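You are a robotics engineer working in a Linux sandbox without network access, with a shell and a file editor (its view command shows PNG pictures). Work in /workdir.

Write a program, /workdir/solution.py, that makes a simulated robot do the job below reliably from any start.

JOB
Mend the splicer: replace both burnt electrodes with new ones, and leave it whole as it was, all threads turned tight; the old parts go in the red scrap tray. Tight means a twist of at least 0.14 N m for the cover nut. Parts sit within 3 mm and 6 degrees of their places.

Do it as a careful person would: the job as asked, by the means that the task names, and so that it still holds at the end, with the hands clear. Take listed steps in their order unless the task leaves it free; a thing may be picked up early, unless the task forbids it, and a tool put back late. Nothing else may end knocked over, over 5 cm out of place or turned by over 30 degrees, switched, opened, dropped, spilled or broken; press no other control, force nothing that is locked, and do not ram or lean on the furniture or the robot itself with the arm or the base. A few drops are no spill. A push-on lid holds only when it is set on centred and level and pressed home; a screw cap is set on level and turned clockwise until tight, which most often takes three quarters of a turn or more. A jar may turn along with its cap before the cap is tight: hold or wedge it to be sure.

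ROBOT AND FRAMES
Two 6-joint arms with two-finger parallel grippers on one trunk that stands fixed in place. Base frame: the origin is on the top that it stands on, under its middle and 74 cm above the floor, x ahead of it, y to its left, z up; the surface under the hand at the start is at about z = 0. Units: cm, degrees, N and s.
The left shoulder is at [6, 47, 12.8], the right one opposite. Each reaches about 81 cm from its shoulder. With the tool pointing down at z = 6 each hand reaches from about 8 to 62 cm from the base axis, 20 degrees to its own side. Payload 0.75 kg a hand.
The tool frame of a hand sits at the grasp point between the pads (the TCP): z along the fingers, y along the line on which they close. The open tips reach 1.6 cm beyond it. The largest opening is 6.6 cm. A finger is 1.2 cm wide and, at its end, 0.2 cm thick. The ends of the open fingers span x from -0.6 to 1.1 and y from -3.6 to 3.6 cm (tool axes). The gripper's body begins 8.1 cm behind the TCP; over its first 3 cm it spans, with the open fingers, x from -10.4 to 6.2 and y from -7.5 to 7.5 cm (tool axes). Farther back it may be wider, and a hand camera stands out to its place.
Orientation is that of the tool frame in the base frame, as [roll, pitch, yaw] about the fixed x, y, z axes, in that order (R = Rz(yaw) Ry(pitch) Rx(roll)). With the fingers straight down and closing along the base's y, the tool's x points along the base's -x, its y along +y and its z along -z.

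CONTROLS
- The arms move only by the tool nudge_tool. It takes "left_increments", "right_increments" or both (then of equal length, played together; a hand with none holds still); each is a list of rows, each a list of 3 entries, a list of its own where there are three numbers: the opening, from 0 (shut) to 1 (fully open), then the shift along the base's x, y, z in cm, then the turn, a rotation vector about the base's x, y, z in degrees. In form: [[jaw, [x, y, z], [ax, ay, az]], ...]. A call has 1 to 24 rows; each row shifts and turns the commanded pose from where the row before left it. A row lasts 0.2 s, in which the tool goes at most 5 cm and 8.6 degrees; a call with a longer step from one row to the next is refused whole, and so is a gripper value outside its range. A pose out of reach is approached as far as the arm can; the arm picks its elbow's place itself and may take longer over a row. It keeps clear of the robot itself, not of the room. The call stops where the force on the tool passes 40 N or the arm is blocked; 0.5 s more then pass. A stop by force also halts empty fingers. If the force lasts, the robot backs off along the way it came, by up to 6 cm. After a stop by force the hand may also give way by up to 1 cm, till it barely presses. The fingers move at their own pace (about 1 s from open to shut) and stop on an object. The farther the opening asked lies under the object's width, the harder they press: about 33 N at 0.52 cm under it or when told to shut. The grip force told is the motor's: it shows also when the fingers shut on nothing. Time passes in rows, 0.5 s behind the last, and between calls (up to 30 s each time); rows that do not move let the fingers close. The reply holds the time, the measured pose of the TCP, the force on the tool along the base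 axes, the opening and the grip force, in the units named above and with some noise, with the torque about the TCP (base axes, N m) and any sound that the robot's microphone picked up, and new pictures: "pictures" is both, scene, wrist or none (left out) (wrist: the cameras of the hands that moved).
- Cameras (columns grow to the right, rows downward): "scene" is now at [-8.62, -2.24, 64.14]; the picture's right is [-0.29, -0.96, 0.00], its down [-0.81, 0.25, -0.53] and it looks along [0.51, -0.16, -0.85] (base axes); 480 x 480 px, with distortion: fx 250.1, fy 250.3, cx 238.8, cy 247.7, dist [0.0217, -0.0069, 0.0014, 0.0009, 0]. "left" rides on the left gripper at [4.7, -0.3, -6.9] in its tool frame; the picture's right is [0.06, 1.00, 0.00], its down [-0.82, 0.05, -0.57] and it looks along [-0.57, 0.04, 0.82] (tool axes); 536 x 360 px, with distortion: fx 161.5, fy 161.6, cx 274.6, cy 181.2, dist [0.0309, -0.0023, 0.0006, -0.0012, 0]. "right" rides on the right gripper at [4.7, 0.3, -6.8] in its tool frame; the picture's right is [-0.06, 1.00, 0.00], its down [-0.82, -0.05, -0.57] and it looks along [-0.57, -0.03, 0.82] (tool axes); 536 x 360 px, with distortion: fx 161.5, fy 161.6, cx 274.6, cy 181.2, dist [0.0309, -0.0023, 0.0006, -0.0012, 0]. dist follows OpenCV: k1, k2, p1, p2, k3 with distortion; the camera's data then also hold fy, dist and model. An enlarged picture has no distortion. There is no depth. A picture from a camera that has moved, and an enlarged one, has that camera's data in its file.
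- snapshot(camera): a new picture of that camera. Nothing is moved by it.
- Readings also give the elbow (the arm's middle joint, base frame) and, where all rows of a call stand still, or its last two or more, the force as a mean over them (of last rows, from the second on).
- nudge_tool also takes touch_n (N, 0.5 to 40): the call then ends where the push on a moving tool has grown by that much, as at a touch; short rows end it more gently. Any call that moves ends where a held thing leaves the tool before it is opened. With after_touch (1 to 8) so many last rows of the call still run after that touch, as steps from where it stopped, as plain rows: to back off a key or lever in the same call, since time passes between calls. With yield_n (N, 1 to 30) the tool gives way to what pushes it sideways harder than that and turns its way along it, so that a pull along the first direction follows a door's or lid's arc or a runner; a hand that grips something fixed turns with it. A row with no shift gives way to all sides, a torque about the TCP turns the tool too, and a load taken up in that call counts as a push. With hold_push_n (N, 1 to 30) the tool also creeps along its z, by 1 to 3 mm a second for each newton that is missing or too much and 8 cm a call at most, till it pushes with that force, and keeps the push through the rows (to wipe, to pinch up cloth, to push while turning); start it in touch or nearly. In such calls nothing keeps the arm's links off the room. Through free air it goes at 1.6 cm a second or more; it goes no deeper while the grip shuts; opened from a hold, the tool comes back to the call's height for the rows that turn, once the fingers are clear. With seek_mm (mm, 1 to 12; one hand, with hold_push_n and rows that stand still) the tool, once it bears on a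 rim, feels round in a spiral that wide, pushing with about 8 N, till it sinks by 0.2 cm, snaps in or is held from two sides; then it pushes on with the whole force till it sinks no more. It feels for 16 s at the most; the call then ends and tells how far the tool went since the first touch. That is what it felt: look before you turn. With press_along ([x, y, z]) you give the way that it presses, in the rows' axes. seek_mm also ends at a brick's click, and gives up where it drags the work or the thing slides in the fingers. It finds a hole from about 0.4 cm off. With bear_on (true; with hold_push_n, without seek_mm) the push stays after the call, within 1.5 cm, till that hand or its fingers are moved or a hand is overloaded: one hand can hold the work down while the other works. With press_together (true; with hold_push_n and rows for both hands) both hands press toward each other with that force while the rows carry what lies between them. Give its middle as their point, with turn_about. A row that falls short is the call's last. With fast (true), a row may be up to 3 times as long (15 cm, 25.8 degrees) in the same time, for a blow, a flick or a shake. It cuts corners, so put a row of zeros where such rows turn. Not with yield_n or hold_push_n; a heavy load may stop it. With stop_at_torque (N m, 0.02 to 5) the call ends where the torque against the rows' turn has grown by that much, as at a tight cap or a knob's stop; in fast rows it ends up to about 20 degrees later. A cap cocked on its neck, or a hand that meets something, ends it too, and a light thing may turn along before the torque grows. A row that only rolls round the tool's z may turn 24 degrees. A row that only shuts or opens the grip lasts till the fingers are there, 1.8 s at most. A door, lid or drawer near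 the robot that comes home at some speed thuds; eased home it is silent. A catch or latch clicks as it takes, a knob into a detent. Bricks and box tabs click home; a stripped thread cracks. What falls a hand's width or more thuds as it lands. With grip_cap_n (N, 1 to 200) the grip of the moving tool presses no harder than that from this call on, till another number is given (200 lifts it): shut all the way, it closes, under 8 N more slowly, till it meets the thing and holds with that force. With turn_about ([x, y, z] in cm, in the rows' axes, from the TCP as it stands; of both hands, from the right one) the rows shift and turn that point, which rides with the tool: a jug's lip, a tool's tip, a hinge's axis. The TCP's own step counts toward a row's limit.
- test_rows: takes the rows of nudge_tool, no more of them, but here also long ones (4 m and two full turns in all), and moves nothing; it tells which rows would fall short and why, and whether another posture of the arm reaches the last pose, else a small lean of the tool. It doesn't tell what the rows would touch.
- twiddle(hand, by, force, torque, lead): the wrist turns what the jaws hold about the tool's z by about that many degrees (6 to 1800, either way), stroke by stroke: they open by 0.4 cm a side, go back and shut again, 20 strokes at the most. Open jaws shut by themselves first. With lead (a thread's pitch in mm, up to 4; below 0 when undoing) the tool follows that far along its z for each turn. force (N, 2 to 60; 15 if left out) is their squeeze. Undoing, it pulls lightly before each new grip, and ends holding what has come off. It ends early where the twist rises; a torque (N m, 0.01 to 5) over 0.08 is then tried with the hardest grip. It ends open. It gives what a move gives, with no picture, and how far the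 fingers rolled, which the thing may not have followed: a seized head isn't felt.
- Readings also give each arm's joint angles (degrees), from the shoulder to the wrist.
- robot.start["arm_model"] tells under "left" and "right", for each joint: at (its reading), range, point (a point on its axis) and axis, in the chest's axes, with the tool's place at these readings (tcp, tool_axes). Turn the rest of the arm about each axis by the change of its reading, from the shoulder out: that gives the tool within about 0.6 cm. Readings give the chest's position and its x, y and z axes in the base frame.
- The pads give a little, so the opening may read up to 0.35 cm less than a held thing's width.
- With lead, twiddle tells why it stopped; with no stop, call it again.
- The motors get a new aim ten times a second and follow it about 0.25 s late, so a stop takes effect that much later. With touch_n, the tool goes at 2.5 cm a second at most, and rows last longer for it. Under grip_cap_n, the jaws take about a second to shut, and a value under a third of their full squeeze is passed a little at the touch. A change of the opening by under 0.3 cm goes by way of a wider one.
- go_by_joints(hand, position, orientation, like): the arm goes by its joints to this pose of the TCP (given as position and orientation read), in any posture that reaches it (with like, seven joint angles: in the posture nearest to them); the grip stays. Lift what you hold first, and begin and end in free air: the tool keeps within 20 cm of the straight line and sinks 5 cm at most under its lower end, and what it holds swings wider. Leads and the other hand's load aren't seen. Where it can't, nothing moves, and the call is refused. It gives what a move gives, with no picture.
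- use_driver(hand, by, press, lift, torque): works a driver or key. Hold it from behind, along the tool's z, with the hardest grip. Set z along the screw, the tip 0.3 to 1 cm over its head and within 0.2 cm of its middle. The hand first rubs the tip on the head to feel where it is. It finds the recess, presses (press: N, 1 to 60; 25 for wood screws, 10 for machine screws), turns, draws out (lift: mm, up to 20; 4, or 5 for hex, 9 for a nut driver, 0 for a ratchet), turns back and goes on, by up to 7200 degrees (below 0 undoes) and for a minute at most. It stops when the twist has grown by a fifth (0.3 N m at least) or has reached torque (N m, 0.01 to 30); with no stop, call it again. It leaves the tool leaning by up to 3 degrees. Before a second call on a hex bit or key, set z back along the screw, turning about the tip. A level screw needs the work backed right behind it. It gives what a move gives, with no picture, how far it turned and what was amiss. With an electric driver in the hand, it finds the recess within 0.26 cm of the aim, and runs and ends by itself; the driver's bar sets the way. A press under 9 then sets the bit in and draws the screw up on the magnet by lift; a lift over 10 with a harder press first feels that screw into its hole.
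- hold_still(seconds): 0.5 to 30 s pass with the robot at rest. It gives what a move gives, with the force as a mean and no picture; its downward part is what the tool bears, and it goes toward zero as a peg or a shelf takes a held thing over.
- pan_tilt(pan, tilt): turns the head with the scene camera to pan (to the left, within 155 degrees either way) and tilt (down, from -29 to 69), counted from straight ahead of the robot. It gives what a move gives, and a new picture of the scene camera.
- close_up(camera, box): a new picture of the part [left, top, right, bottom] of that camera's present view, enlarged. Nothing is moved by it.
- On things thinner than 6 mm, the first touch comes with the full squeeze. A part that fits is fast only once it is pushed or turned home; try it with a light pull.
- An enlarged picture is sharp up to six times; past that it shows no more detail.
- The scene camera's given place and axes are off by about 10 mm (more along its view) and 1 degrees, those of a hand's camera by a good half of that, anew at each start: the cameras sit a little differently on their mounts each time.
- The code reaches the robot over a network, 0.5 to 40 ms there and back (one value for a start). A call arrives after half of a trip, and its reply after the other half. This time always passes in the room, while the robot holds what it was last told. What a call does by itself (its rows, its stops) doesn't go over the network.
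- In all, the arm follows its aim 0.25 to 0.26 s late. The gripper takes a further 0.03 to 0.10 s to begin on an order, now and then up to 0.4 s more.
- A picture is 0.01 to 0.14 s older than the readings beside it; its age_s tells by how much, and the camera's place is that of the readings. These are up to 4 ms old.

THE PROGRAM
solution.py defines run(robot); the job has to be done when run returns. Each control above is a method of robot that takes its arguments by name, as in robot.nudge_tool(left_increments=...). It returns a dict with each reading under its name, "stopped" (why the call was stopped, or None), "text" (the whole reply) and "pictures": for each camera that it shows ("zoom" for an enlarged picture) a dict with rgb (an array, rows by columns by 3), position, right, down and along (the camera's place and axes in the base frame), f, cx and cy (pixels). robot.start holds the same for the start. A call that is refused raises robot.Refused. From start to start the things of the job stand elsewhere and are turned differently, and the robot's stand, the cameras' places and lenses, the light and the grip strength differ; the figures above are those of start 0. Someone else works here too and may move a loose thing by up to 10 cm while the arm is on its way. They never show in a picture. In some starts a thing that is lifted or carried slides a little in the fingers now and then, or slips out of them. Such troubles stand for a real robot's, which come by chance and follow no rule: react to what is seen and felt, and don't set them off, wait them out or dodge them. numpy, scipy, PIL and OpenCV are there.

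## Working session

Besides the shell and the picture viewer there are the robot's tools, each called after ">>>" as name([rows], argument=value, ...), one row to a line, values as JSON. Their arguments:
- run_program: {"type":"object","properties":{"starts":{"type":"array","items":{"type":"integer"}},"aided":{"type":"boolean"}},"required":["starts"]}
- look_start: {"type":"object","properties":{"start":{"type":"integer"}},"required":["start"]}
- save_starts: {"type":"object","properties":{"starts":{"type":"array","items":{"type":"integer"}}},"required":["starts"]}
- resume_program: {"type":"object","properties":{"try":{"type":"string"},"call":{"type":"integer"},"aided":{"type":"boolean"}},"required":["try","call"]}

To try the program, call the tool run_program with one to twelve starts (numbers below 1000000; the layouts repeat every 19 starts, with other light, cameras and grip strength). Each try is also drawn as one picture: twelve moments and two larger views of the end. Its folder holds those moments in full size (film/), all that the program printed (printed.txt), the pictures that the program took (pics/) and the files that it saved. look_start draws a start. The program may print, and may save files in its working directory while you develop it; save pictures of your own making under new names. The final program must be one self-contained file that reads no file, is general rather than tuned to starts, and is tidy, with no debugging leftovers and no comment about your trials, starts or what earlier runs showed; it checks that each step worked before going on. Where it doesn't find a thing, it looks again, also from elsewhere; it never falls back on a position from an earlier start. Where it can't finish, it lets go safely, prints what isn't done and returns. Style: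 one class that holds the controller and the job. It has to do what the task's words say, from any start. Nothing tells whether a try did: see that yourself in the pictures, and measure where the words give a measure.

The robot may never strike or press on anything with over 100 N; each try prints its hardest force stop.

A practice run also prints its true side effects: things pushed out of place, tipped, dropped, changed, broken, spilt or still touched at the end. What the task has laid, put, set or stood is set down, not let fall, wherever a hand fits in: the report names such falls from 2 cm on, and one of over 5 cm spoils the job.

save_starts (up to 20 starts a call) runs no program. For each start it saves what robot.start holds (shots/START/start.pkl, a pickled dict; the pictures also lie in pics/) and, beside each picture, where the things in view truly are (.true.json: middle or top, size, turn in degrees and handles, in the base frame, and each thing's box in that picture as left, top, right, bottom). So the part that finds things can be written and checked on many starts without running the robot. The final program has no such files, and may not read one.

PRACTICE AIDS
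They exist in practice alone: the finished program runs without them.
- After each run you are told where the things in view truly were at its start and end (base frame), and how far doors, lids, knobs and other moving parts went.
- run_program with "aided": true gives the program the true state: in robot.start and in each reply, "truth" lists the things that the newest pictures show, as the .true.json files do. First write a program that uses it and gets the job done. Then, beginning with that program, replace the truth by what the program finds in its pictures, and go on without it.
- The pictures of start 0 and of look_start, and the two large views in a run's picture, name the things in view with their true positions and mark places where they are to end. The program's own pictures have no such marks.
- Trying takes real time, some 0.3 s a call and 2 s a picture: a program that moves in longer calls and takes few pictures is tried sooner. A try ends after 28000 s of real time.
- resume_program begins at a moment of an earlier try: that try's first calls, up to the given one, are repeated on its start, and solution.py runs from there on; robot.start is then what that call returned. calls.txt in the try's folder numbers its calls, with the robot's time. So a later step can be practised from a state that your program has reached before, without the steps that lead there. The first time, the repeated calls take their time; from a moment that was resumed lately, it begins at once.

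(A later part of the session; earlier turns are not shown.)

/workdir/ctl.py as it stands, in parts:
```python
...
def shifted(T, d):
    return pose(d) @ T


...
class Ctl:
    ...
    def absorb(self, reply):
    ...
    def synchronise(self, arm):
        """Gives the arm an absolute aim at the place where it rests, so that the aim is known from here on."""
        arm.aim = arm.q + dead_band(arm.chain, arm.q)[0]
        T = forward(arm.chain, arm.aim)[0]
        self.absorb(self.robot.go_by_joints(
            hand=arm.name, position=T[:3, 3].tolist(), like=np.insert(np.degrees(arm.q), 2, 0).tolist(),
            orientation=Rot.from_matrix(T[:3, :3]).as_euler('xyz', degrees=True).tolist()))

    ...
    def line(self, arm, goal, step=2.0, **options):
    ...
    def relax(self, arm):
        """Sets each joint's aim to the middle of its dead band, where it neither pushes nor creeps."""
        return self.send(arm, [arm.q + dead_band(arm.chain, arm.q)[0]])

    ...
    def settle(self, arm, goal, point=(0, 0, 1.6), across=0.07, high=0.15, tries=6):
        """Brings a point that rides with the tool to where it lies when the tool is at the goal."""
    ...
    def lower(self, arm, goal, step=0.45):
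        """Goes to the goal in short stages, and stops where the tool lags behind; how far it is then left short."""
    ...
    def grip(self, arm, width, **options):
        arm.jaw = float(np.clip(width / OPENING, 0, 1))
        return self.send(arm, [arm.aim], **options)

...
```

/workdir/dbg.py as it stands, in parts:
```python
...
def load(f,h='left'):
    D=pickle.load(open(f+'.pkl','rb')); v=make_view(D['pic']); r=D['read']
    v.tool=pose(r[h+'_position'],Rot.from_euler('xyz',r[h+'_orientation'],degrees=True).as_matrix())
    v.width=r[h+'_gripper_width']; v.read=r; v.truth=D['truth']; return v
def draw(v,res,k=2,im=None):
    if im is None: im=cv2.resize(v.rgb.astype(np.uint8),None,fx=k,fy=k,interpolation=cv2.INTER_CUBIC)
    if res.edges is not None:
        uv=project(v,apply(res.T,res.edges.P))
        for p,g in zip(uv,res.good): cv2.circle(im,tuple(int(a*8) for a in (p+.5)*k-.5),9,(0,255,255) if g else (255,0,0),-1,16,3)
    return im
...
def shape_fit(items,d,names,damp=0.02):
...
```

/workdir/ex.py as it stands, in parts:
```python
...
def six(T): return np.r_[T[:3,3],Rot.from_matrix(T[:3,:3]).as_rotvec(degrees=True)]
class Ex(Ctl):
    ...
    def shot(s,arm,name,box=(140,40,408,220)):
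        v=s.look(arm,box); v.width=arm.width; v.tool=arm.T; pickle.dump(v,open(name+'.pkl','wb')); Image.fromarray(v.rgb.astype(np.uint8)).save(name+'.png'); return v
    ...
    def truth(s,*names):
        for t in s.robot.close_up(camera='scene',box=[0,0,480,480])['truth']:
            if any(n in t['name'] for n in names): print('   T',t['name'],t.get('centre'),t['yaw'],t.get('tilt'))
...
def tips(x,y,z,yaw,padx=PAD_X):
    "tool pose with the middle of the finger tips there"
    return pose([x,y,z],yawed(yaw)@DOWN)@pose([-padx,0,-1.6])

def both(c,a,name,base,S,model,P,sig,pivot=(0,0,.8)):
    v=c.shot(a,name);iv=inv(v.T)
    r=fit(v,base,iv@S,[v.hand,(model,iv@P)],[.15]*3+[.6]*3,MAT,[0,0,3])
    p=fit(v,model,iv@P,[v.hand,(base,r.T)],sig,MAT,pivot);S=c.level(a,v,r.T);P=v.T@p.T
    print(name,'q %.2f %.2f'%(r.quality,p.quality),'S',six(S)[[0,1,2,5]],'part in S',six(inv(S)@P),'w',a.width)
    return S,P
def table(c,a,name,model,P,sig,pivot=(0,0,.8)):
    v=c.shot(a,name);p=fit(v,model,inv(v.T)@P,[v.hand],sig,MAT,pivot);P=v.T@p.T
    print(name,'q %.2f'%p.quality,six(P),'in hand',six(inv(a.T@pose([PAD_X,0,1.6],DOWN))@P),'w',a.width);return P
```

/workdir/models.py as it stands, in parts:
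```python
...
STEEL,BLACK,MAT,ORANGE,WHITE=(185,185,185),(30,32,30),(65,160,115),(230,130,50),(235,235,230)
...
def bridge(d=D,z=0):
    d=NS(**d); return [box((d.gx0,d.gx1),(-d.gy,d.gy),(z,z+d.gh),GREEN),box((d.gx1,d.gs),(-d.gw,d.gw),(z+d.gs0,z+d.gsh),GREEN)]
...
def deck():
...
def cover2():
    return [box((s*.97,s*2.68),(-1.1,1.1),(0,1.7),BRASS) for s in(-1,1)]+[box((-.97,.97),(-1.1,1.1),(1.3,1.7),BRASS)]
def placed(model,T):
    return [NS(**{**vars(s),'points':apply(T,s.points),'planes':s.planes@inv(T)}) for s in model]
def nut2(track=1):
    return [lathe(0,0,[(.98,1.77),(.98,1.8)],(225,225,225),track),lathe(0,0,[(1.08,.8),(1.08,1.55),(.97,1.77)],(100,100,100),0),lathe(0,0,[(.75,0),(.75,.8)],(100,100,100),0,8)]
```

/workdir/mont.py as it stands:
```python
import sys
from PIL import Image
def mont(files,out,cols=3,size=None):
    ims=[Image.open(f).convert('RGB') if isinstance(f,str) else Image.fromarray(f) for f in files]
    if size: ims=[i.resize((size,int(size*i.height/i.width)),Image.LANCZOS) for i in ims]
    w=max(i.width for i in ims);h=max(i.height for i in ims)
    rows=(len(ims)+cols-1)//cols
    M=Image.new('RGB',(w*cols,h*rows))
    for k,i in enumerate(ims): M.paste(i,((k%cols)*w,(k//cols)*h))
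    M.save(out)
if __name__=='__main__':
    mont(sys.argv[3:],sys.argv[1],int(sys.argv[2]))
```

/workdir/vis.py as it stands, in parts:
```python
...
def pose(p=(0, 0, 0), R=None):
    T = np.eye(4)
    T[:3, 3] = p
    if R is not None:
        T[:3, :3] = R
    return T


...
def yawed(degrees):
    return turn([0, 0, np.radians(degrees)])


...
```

```bash
cd /workdir && tail -n 2 runs/023_start0/calls.txt; cat > solution.py <<'EOF'
import sys,time; sys.path.insert(0,'/workdir')
from ex import *
def run(robot):
    c=Ex(robot);a=c.arms['left'];a.jaw=0;c.synchronise(a);c.verbose=False;a.lean=np.radians([-1.48,-1.14,0]);c.absorb(c.reply)
    S=pose([19.75,3.1,10.12],yawed(-82.1));C=cover2();N=nut2();B=bridge()
    base=deck()+placed(C,pose([0,-2.7,0]))+placed(N,pose([1.8,-2.7,1.7]))+placed(C,pose([0,2.7,0]))+placed(N,pose([1.8,2.7,1.7]))
    c.relax(a);c.grip(a,3.2);c.line(a,shifted(a.T,[0,0,6]))
    P=pose([29.7,26.5,0.1],yawed(-90))@pose([.96,0,0])
    c.line(a,P@tips(-.3,0,19,0),step=4);c.grip(a,2.6);c.line(a,P@tips(-.3,0,7,0),step=4)
    P=table(c,a,'a0',B,P,[.5,.5,.3,.3,.3,3],(-1,0,.5))
    c.line(a,P@tips(-.3,0,2,0));P=table(c,a,'a1',B,P,[.2,.2,.2,.3,.3,1],(-1,0,.5))
    c.line(a,P@tips(-.3,0,.25,0),step=.5);c.settle(a,P@tips(-.3,0,.25,0));c.relax(a);c.grip(a,0)
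    H=inv(a.T)@P;c.line(a,shifted(a.T,[0,0,2]));H=inv(a.T)@table(c,a,'a2',B,a.T@H,[.15,.15,.15,2,2,2],(-1,0,.5))
    c.line(a,shifted(a.T,[0,0,15]),step=4)
    seat=pose([0,0,1.7])
    c.line(a,S@seat@pose([0,0,4])@inv(H),step=4)
    S,P=both(c,a,'b0',base,S,B,a.T@H,[.1,.1,.1,1,1,1],(-1,0,.5));H=inv(a.T)@P
    c.line(a,S@seat@pose([0,0,1.3])@inv(H),step=.5)
    S,P=both(c,a,'b1',base,S,B,a.T@H,[.1,.1,.1,1,1,1],(-1,0,.5));H=inv(a.T)@P
    G=S@seat@pose([0,0,1.15])@inv(H);c.settle(a,G,H[:3,3],across=.06)
    print('before',six(inv(S)@a.T@H));c.verbose=True
    sh=c.lower(a,shifted(G,[0,0,-1.3]),step=.31);c.verbose=False
    print('short',sh,'by reading',six(inv(S)@a.T@H),np.degrees(a.q[5]));c.truth('bridge')
    S,P=both(c,a,'b2',base,S,B,a.T@H,[.1,.1,.1,1,1,1],(-1,0,.5))
    c.grip(a,2.6);c.line(a,shifted(a.T,[0,0,2]));c.truth('bridge')
    S,P=both(c,a,'b3',base,S,B,P,[.1,.1,.1,1,1,1],(-1,0,.5))
    c.line(a,shifted(a.T,[0,0,8]));c.grip(a,3.4)
    P=pose([18.7,24.4,0.1],yawed(-90))
    for k,z in enumerate([21,14,9,6.5,4.8]):
        c.line(a,P@tips(0,0,z,0),step=4);c.shot(a,'h%d'%k);c.shot(a,'hw%d'%k,(0,0,536,360));print(six(a.T));
    c.truth('hood')
EOF
```

```text
506 710.3 s nudge_tool
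507 710.3 s close_up
```

>>> resume_program(try="023_start0", call=506, aided=true)

```text
start 0: the program ran to its end; ended at 755 s after 51 calls; force stops 0; side effects: none; picture: runs/024_start0/film.png
truly, at the start (base frame, cm): splicer body middle [18.7, 2.2, 6.3], turned -89.0 degrees; new electrode middle [11.6, -15.7, 0.6], turned -150.0 degrees; new electrode middle [24.8, -9.0, 0.6], turned -50.0 degrees; wind hood middle [18.8, 2.2, 12.9], turned -89.0 degrees; red scrap tray top [19.5, -27.0, 0.4], turned -90.0 degrees; leaflet middle [39.8, -12.6, 13.3], turned -91.0 degrees; red scrap tray middle [19.5, -27.0, 1.3], turned -90.0 degrees; electrode holder middle [6.0, -23.5, 0.5], turned -90.0 degrees
truly, at the end (base frame, cm): splicer body middle [19.3, 2.9, 6.3], turned -83.0 degrees; new electrode middle [11.6, -15.7, 0.6], turned -150.0 degrees; electrode cover middle [16.7, 2.5, 10.9], turned -83.0 degrees; new electrode middle [24.8, -9.0, 0.6], turned -50.0 degrees; electrode cover middle [22.0, 3.2, 10.8], turned -83.0 degrees; mirror bridge middle [19.3, 3.8, 12.2], turned -83.0 degrees; cover nut middle [16.9, 0.8, 12.6], turned -83.0 degrees; cover nut middle [22.3, 1.4, 12.6], turned 75.0 degrees; wind hood middle [18.4, 24.4, 2.9], turned -90.0 degrees; burnt electrode middle [17.5, 2.7, 10.6], turned -83.0 degrees; red scrap tray top [19.5, -27.0, 0.4], turned -90.0 degrees; red scrap tray middle [19.5, -27.0, 1.3], turned -90.0 degrees; leaflet middle [39.8, -12.6, 13.3], turned -91.0 degrees; electrode holder middle [6.0, -23.5, 0.5], turned -90.0 degrees
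a0 q 0.99 [ 29.7   25.75  -0.07  -0.08  -0.11 -89.54] in hand [-0.05 -0.23 -7.23 -0.24  0.14  0.46] w 2.64
a1 q 1.00 [ 29.63  25.68  -0.02  -0.1   -0.2  -89.71] in hand [ 0.35 -0.2  -2.05 -0.09 -0.13 -0.2 ] w 2.64
a2 q 0.93 [ 29.63  25.6    2.01   0.5   -0.63 -89.69] in hand [ 0.28  0.01 -0.3   0.89  0.08 -0.19] w 1.28
b0 q 0.90 1.00 S [ 19.82   3.07  10.1  -82.09] part in S [ 0.09 -0.39  5.64 -0.51  0.24 -0.12] w 1.28
b1 q 0.92 1.00 S [ 19.76   3.08  10.16 -82.27] part in S [ 0.11 -0.11  2.9  -0.31  0.21  0.07] w 1.28
before [ 0.02  0.03  2.78 -0.    0.1   0.07]
   lower 1 [0.05 0.04 0.07] [-0.2 -1.   3.4]
   lower 2 [ 0.05 -0.02 -0.14] [ 2.2 -6.6  3.1]
   lower 3 [-0.01  0.07  0.02] [ 0.2 -1.3  3.4]
   lower 4 [ 0.03  0.02 -0.15] [  2.7 -12.7   3. ]
short 0.15649828818502795 by reading [ 0.02  0.02  1.71  0.2  -0.3   0.08] -8.87959004354373
   T mirror bridge [19.3, 3.9, 12.2] -83.0 1
b2 q 0.86 0.96 S [ 19.76   3.08  10.14 -82.34] part in S [-0.01  0.04  1.71  0.71 -0.11  0.22] w 1.28
   T mirror bridge [19.3, 3.8, 12.2] -83.0 0
b3 q 0.86 0.92 S [ 19.78   3.1   10.14 -82.23] part in S [-0.01  0.04  1.69  0.72 -0.04  0.21] w 2.58
[ 18.52  24.09  22.91 126.88 127.3    0.46]
[ 18.58  24.16  15.86 127.19 127.17   0.01]
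[ 18.69  24.2   10.76 127.29 127.05  -0.21]
[ 18.72  24.11   8.23 127.09 127.07   0.02]
[ 18.66  24.08   6.59 127.24 127.22   0.13]
   T wind hood [18.4, 24.4, 2.9] -90.0 0
```

```bash
cd /workdir && cat runs/024_start0/printed.txt; ls runs/024_start0; cd runs/024_start0 && python3 ../../mont.py /tmp/m.png 3 a0.png a2.png b1.png b2.png b3.png h0.png h1.png h2.png h4.png
```

```text
a0 q 0.99 [ 29.7   25.75  -0.07  -0.08  -0.11 -89.54] in hand [-0.05 -0.23 -7.23 -0.24  0.14  0.46] w 2.64
a1 q 1.00 [ 29.63  25.68  -0.02  -0.1   -0.2  -89.71] in hand [ 0.35 -0.2  -2.05 -0.09 -0.13 -0.2 ] w 2.64
a2 q 0.93 [ 29.63  25.6    2.01   0.5   -0.63 -89.69] in hand [ 0.28  0.01 -0.3   0.89  0.08 -0.19] w 1.28
b0 q 0.90 1.00 S [ 19.82   3.07  10.1  -82.09] part in S [ 0.09 -0.39  5.64 -0.51  0.24 -0.12] w 1.28
b1 q 0.92 1.00 S [ 19.76   3.08  10.16 -82.27] part in S [ 0.11 -0.11  2.9  -0.31  0.21  0.07] w 1.28
before [ 0.02  0.03  2.78 -0.    0.1   0.07]
   lower 1 [0.05 0.04 0.07] [-0.2 -1.   3.4]
   lower 2 [ 0.05 -0.02 -0.14] [ 2.2 -6.6  3.1]
   lower 3 [-0.01  0.07  0.02] [ 0.2 -1.3  3.4]
   lower 4 [ 0.03  0.02 -0.15] [  2.7 -12.7   3. ]
short 0.15649828818502795 by reading [ 0.02  0.02  1.71  0.2  -0.3   0.08] -8.87959004354373
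   T mirror bridge [19.3, 3.9, 12.2] -83.0 1
b2 q 0.86 0.96 S [ 19.76   3.08  10.14 -82.34] part in S [-0.01  0.04  1.71  0.71 -0.11  0.22] w 1.28
   T mirror bridge [19.3, 3.8, 12.2] -83.0 0
b3 q 0.86 0.92 S [ 19.78   3.1   10.14 -82.23] part in S [-0.01  0.04  1.69  0.72 -0.04  0.21] w 2.58
[ 18.52  24.09  22.91 126.88 127.3    0.46]
[ 18.58  24.16  15.86 127.19 127.17   0.01]
[ 18.69  24.2   10.76 127.29 127.05  -0.21]
[ 18.72  24.11   8.23 127.09 127.07   0.02]
[ 18.66  24.08   6.59 127.24 127.22   0.13]
   T wind hood [18.4, 24.4, 2.9] -90.0 0
a0.pkl
a0.png
a1.pkl
a1.png
a2.pkl
a2.png
b0.pkl
b0.png
b1.pkl
b1.png
b2.pkl
b2.png
b3.pkl
b3.png
calls.txt
film
film.png
h0.pkl
h0.png
h1.pkl
h1.png
h2.pkl
h2.png
h3.pkl
h3.png
h4.pkl
h4.png
hw0.pkl
hw0.png
hw1.pkl
hw1.png
hw2.pkl
hw2.png
hw3.pkl
hw3.png
hw4.pkl
hw4.png
pics
printed.txt
solution.py
```

View /tmp/m.png

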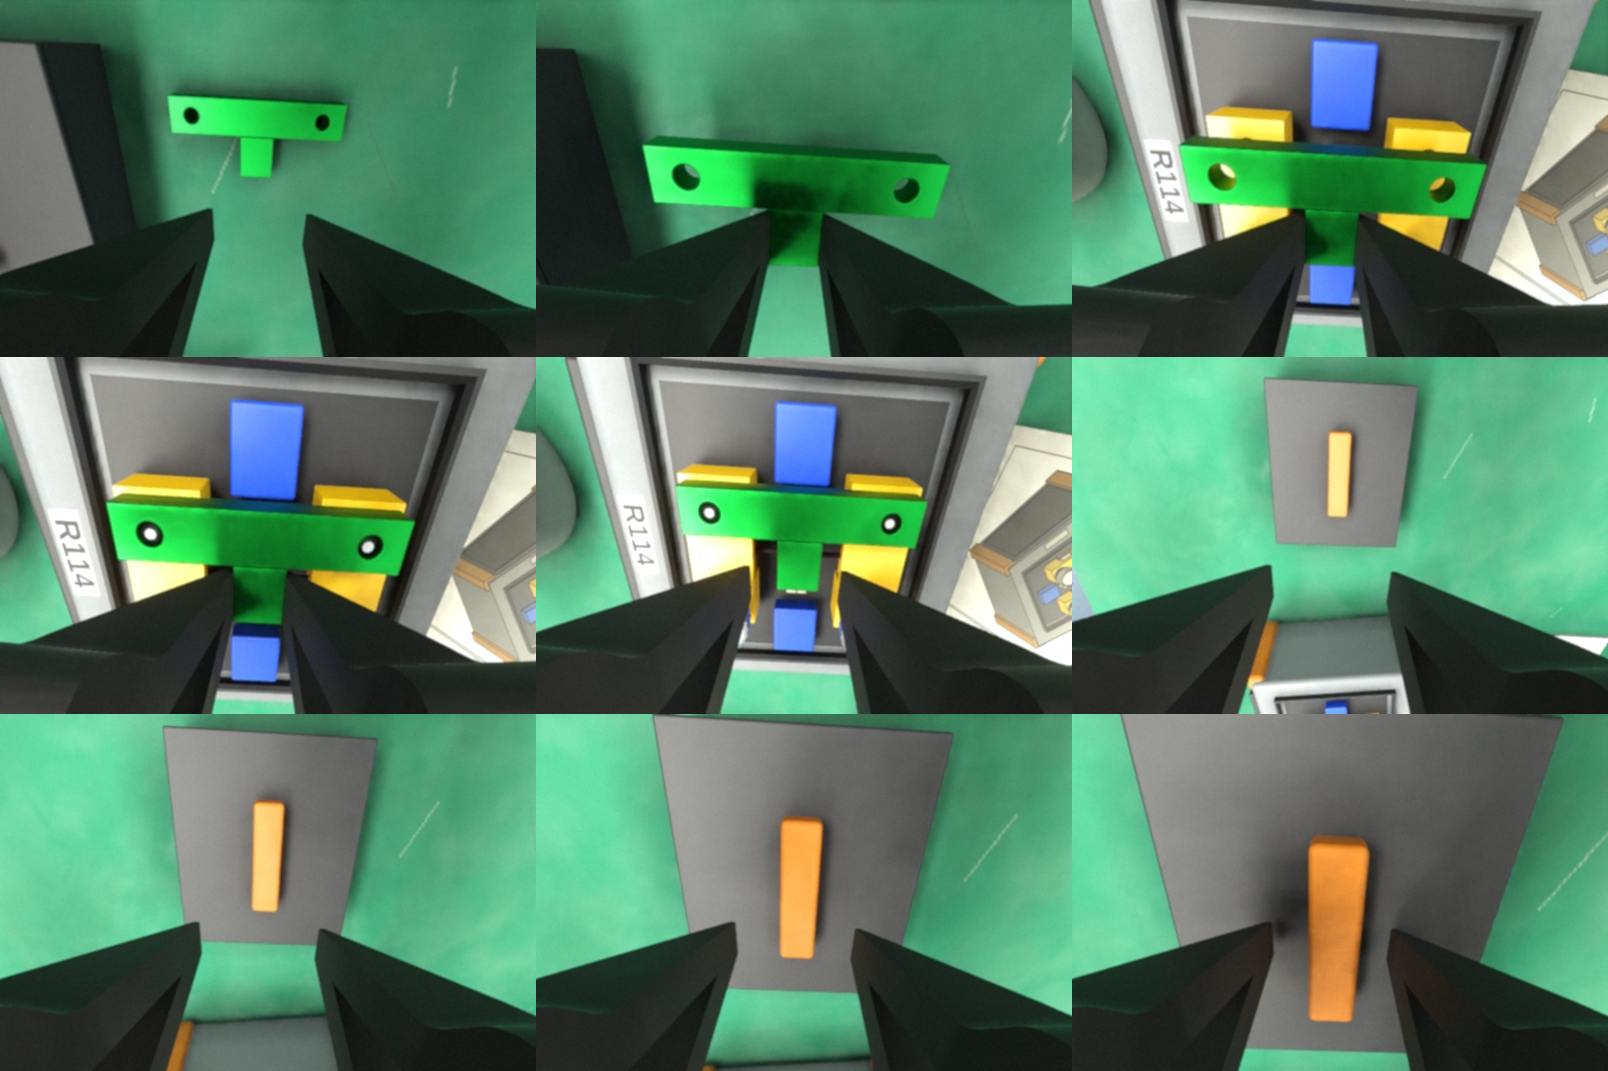

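```bash
cd /workdir && cat > t12.py <<'EOF'
from dbg import *
import time
HOOD=(105,105,105)
def hood(d):
    d=NS(**d); return [box((-d.x,d.x),(-d.y,d.y),(0,4.5),HOOD),box((-d.hx,d.hx),(-d.hy,d.hy),(4.5,d.hz),(240,150,60))]
d=dict(x=5.2,y=4.8,hx=2.4,hy=.7,hz=5.7)
P=pose([18.7,24.4,0.1],yawed(-90))
vs=[pickle.load(open('runs/024_start0/%s.pkl'%n,'rb')) for n in ('h0','h1','h2','h3','h4','hw2','hw3','hw4')]
for it in range(2):
    items=[]
    for v in vs:
        t=time.time();r=fit(v,hood(d),inv(v.T)@P,[v.hand],[.4,.4,.3,.5,.5,2],MAT,[0,0,4.5]);print(round(r.quality,2),six(v.T@r.T@pose([0,0,4.5])),round(time.time()-t,2));items.append((v,hood,r))
    ims=[draw(v,r,1) for v,_,r in items]
    d2,e=shape_fit(items,d,['y','hx','hy','hz']);print(d2,e);d=d2
cv2.imwrite('/tmp/m.png',np.vstack([np.hstack(ims[:3]),np.hstack(ims[5:8])])[...,::-1])
EOF
python3 t12.py; cat plot.py; python3 - <<'EOF'
import json,glob,numpy as np
for s in range(19):
    T={}
    for f in glob.glob(f'/workdir/shots/{s}/pics/*.true.json'):
        j=json.load(open(f)); j=j if isinstance(j,list) else j.get('things',j)
        for t in j:
            if 'centre' in t: T[(t['name'],tuple(t['centre']))]=t
    out=[]
    for (n,c),t in sorted(T.items()):
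        if n.split()[-1] in('body','tray') or n=='new electrode':
            out.append('%s(%.0f,%.0f) L%.0f R%.0f'%(n[:3],c[0],c[1],np.hypot(c[0]-6,c[1]-47),np.hypot(c[0]-6,c[1]+47)))
    print(s,' | '.join(out))
EOF
```

```text
0.97 [ 18.91  24.65   4.15  -0.05  -0.33 -88.8 ] 0.14
0.94 [ 18.86  24.57   4.21  -0.17  -0.44 -89.25] 0.16
0.93 [ 18.82  24.58   4.32  -0.04  -0.67 -89.63] 0.16
0.91 [ 18.79  24.51   4.32   0.21  -0.2  -89.75] 0.16
0.88 [ 18.75  24.49   4.31   0.11  -0.06 -89.81] 0.18
0.96 [ 18.8   24.51   4.3    0.33  -0.11 -89.6 ] 0.09
0.94 [ 18.77  24.49   4.36   0.42   0.49 -89.62] 0.1
0.92 [ 18.73  24.55   4.39  -0.12   0.41 -89.76] 0.11
{'x': 5.2, 'y': 4.784, 'hx': 2.48, 'hy': 0.693, 'hz': 5.795} 0.11389103207395916
1.0 [ 18.91  24.65   4.2    0.18  -0.17 -88.79] 0.13
0.96 [ 18.86  24.57   4.25   0.09  -0.21 -89.26] 0.14
0.92 [ 18.81  24.56   4.35  -0.    -0.22 -89.9 ] 0.17
0.93 [ 18.77  24.51   4.39   0.29   0.8  -89.84] 0.21
0.89 [ 18.75  24.49   4.33   0.28   0.07 -89.8 ] 0.18
0.99 [ 18.8   24.51   4.34   0.46  -0.02 -89.6 ] 0.08
0.98 [ 18.77  24.49   4.39   0.54   0.58 -89.62] 0.1
0.95 [ 18.73  24.54   4.41   0.03   0.52 -89.76] 0.11
{'x': 5.2, 'y': 4.796, 'hx': 2.527, 'hy': 0.69, 'hz': 5.815} 0.1502357382838561
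import cv2,numpy as np
COL=[(200,0,0),(0,0,220),(0,150,0),(0,140,200),(150,0,150),(90,90,90)]
def plot(series,title='',W=420,H=300):
    im=np.full((H,W,3),255,np.uint8)
    X=np.concatenate([s[0] for s in series]);Y=np.concatenate([s[1] for s in series])
    x0,x1,y0,y1=X.min(),X.max()+1e-9,Y.min(),Y.max()+1e-9
    f=lambda x,y:(int(45+(x-x0)/(x1-x0)*(W-55)),int(H-20-(y-y0)/(y1-y0)*(H-40)))
    for t in np.linspace(0,1,5):
        y=y0+t*(y1-y0);cv2.line(im,f(x0,y),f(x1,y),(225,225,225));cv2.putText(im,'%.2f'%y,(0,f(x0,y)[1]),0,.38,(0,0,0))
        x=x0+t*(x1-x0);cv2.line(im,f(x,y0),f(x,y1),(225,225,225));cv2.putText(im,'%.2f'%x,(f(x,y0)[0]-20,H-5),0,.38,(0,0,0))
    for k,(x,y) in enumerate(series):
        P=np.array([f(a,b) for a,b in zip(x,y)]);cv2.polylines(im,[P],False,COL[k%6],1,16)
        for p in P:cv2.circle(im,tuple(int(a) for a in p),1,COL[k%6],-1)
    cv2.putText(im,title,(50,12),0,.45,(0,0,0));return im
def grid(ims,cols,out):
    while len(ims)%cols: ims.append(np.full_like(ims[0],255))
    cv2.imwrite(out,np.vstack([np.hstack(ims[i:i+cols]) for i in range(0,len(ims),cols)]))
0 new(12,-16) L63 R32 | new(25,-9) L59 R42 | red(20,-27) L75 R24 | spl(19,2) L47 R51
1 new(2,-11) L58 R36 | new(8,-20) L67 R28 | red(18,-27) L75 R24 | spl(19,-8) L56 R41
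2 new(7,-35) L82 R12 | new(8,-22) L69 R25 | red(20,-27) L75 R24 | spl(16,-3) L51 R45
3 new(7,8) L39 R55 | new(27,27) L29 R77 | red(6,22) L25 R69 | spl(15,-5) L53 R43
4 new(-7,-26) L74 R25 | new(-2,-34) L82 R15 | red(16,-18) L66 R30 | spl(16,5) L43 R53
5 new(-2,-36) L83 R14 | new(9,-35) L82 R12 | red(20,-19) L67 R31 | spl(17,3) L45 R51
6 new(-2,-30) L77 R19 | new(12,-21) L69 R26 | red(20,-27) L75 R24 | spl(17,-5) L53 R43
7 new(-0,-36) L83 R13 | new(1,-24) L71 R24 | red(20,-32) L80 R20 | spl(19,-9) L57 R40
8 new(8,-32) L79 R15 | new(8,-11) L58 R36 | red(20,-27) L75 R24 | spl(16,5) L44 R53
9 new(-2,-23) L70 R26 | new(4,-31) L78 R16 | red(19,-22) L70 R28 | spl(18,-4) L53 R44
10 new(6,8) L39 R55 | new(32,25) L34 R77 | red(10,27) L20 R74 | spl(23,8) L42 R58
11 new(-4,-10) L58 R38 | new(6,-26) L73 R21 | red(14,-22) L70 R26 | spl(14,-6) L53 R42
12 new(40,11) L50 R67 | new(48,10) L56 R71 | red(36,22) L39 R75 | spl(41,-13) L70 R49
13 new(9,-8) L55 R39 | new(26,-26) L75 R29 | red(19,-13) L62 R36 | spl(21,6) L44 R55
14 new(3,-14) L61 R33 | new(11,-31) L78 R17 | red(20,-27) L75 R24 | spl(18,-4) L52 R45
15 new(30,34) L28 R84 | new(32,25) L34 R76 | red(10,27) L20 R74 | spl(21,-2) L52 R47
16 new(2,9) L38 R56 | new(14,3) L45 R51 | spl(19,-13) L62 R36
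17 new(12,27) L21 R75 | new(17,30) L20 R78 | red(7,16) L31 R63 | spl(17,-3) L51 R46
18 new(3,-33) L80 R14 | new(7,7) L40 R54 | red(20,-27) L75 R24 | spl(16,-7) L55 R41
```

View /tmp/m.png

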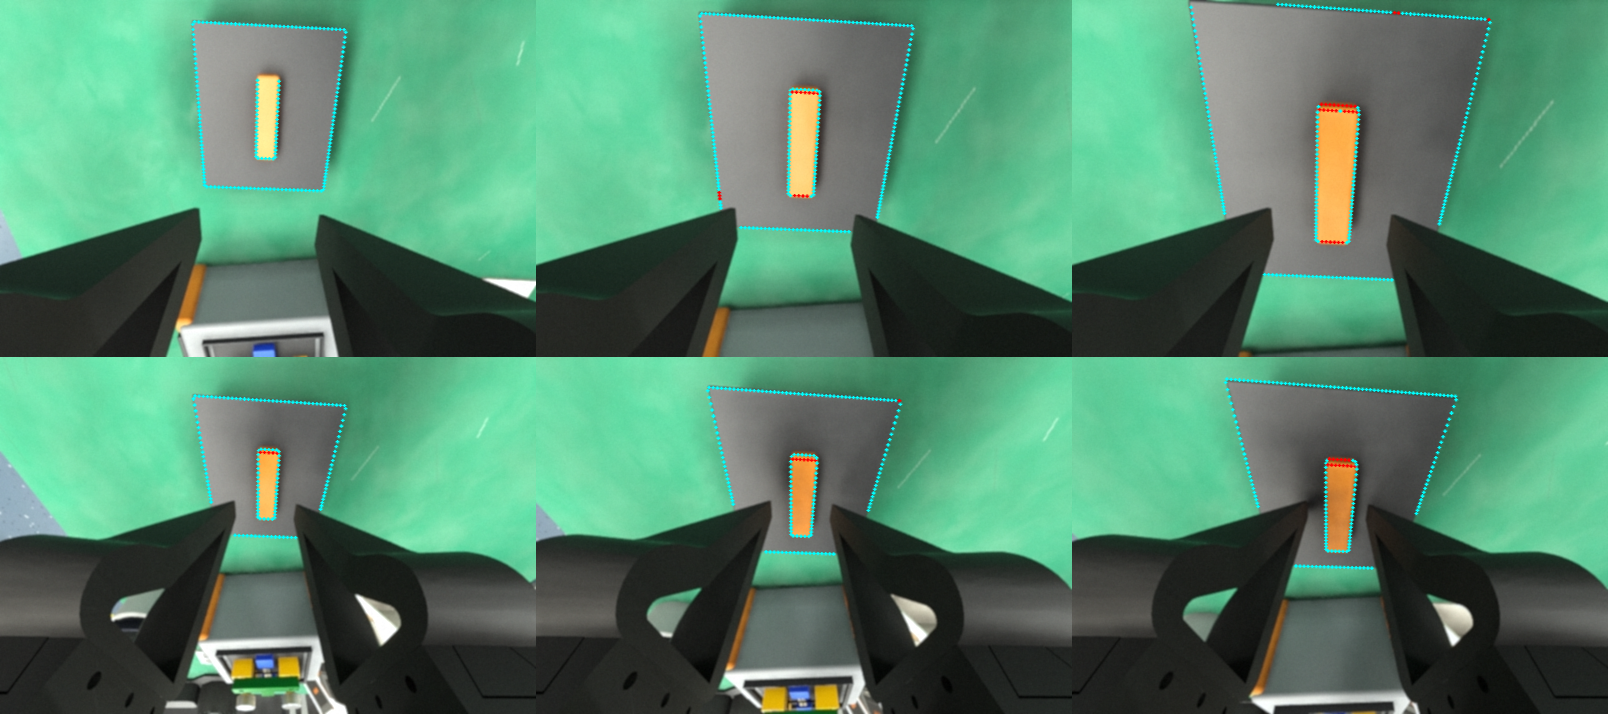

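```bash
cd /workdir && ls shots/0 shots/0/pics && python3 - <<'EOF'
import cv2,numpy as np,glob
ims=[]
for s in range(19):
    f=glob.glob(f'shots/{s}/pics/*scene.png')[0]
    im=cv2.imread(f);im=cv2.resize(im,(400,400),interpolation=cv2.INTER_AREA);cv2.putText(im,str(s),(5,25),0,.9,(0,255,255),2);ims.append(im)
ims.append(ims[0]*0)
cv2.imwrite('/tmp/m.png',np.vstack([np.hstack(ims[i:i+5]) for i in range(0,20,5)]))
import json
for s in range(19):
    T={}
    for f in glob.glob(f'/workdir/shots/{s}/pics/*.true.json'):
        j=json.load(open(f)); j=j if isinstance(j,list) else j.get('things',j)
        for t in j:
            if 'centre' in t and t['name'] in('leaflet','electrode holder','splicer body','red scrap tray'): T[t['name']]=t
    print(s,[(n[:4],t['centre'][:2],t['yaw']) for n,t in sorted(T.items())])
print(T)
EOF
```

```text
shots/0:
pics
start.pkl

shots/0/pics:
000_left.json
000_left.png
000_left.true.json
000_right.json
000_right.png
000_right.true.json
000_scene.json
000_scene.png
000_scene.true.json
0 [('elec', [6.0, -23.5], -90.0), ('leaf', [39.8, -12.6], -91.0), ('red ', [19.5, -27.0], -90.0), ('spli', [18.7, 2.2], -89.0)]
1 [('elec', [6.0, -28.5], -90.0), ('leaf', [43.8, -5.0], -94.0), ('red ', [18.5, -27.0], -76.0), ('spli', [19.3, -7.7], -99.0)]
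2 [('elec', [5.5, -23.2], -57.0), ('leaf', [44.7, -5.6], -84.0), ('red ', [19.5, -27.0], -90.0), ('spli', [15.5, -3.4], -88.0)]
3 [('elec', [10.8, 8.8], 87.0), ('red ', [5.5, 22.0], 90.0), ('spli', [15.3, -5.4], 83.0)]
4 [('elec', [1.0, -23.5], -90.0), ('leaf', [40.3, 0.1], -94.0), ('red ', [15.5, -18.3], 62.0), ('spli', [16.2, 5.2], -75.0)]
5 [('elec', [6.0, -23.5], -90.0), ('leaf', [41.4, -14.1], -90.0), ('red ', [20.0, -19.0], 3.0), ('spli', [17.4, 3.2], -34.0)]
6 [('elec', [6.0, -23.5], -90.0), ('red ', [19.5, -27.0], -90.0), ('spli', [16.7, -5.4], -101.0)]
7 [('elec', [6.0, -28.5], -90.0), ('leaf', [47.2, -11.9], -94.0), ('red ', [19.5, -32.0], -90.0), ('spli', [19.3, -8.9], -107.0)]
8 [('elec', [6.0, -23.5], -90.0), ('leaf', [41.8, -15.6], -86.0), ('red ', [19.5, -27.0], -90.0), ('spli', [16.4, 4.7], -81.0)]
9 [('elec', [6.0, -23.5], -90.0), ('leaf', [46.7, -10.6], -83.0), ('red ', [19.0, -22.1], 167.0), ('spli', [17.5, -4.4], -58.0)]
10 [('elec', [24.0, 23.5], 90.0), ('red ', [10.5, 27.0], 90.0), ('spli', [23.4, 8.4], 90.0)]
11 [('red ', [14.5, -22.0], -90.0), ('spli', [14.2, -5.8], -97.0)]
12 [('elec', [49.0, 18.5], 90.0), ('leaf', [17.4, -14.3], 86.0), ('red ', [35.5, 22.0], 90.0), ('spli', [41.1, -13.4], 101.0)]
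13 [('elec', [6.0, -23.5], -90.0), ('leaf', [48.6, -12.7], -87.0), ('red ', [18.9, -13.2], -160.0), ('spli', [20.6, 5.6], -81.0)]
14 [('elec', [6.0, -23.5], -90.0), ('leaf', [44.2, -3.7], -108.0), ('red ', [19.5, -27.0], -90.0), ('spli', [17.5, -4.0], -106.0)]
15 [('elec', [24.0, 23.5], 90.0), ('red ', [10.5, 27.0], 90.0), ('spli', [21.1, -2.4], 144.0)]
16 [('elec', [19.0, 18.5], 90.0), ('spli', [19.1, -13.3], 60.0)]
17 [('elec', [19.0, 18.5], 90.0), ('red ', [6.6, 16.1], -115.0), ('spli', [16.8, -2.6], 106.0)]
18 [('elec', [6.0, -23.5], -90.0), ('leaf', [48.6, -8.6], -82.0), ('red ', [19.5, -27.0], -90.0), ('spli', [15.8, -7.4], -65.0)]
{'splicer body': {'name': 'splicer body', 'centre': [15.8, -7.4, 6.3], 'size': [14.8, 15.0, 12.6], 'yaw': -65.0, 'tilt': 0, 'foot_top_z': [0.0, 12.6]}, 'red scrap tray': {'name': 'red scrap tray', 'centre': [19.5, -27.0, 1.3], 'size': [12.0, 9.0, 2.5], 'yaw': -90.0, 'tilt': 0, 'foot_top_z': [0.0, 2.5]}, 'leaflet': {'name': 'leaflet', 'centre': [48.6, -8.6, 13.3], 'size': [42.0, 19.3, 26.5], 'yaw': -82.0, 'tilt': 0, 'foot_top_z': [0.0, 26.5], 'box': [-10, 46, 108, 154]}, 'electrode holder': {'name': 'electrode holder', 'centre': [6.0, -23.5, 0.5], 'size': [8.0, 7.2, 1.0], 'yaw': -90.0, 'tilt': 0, 'foot_top_z': [0.0, 1.0]}}
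```

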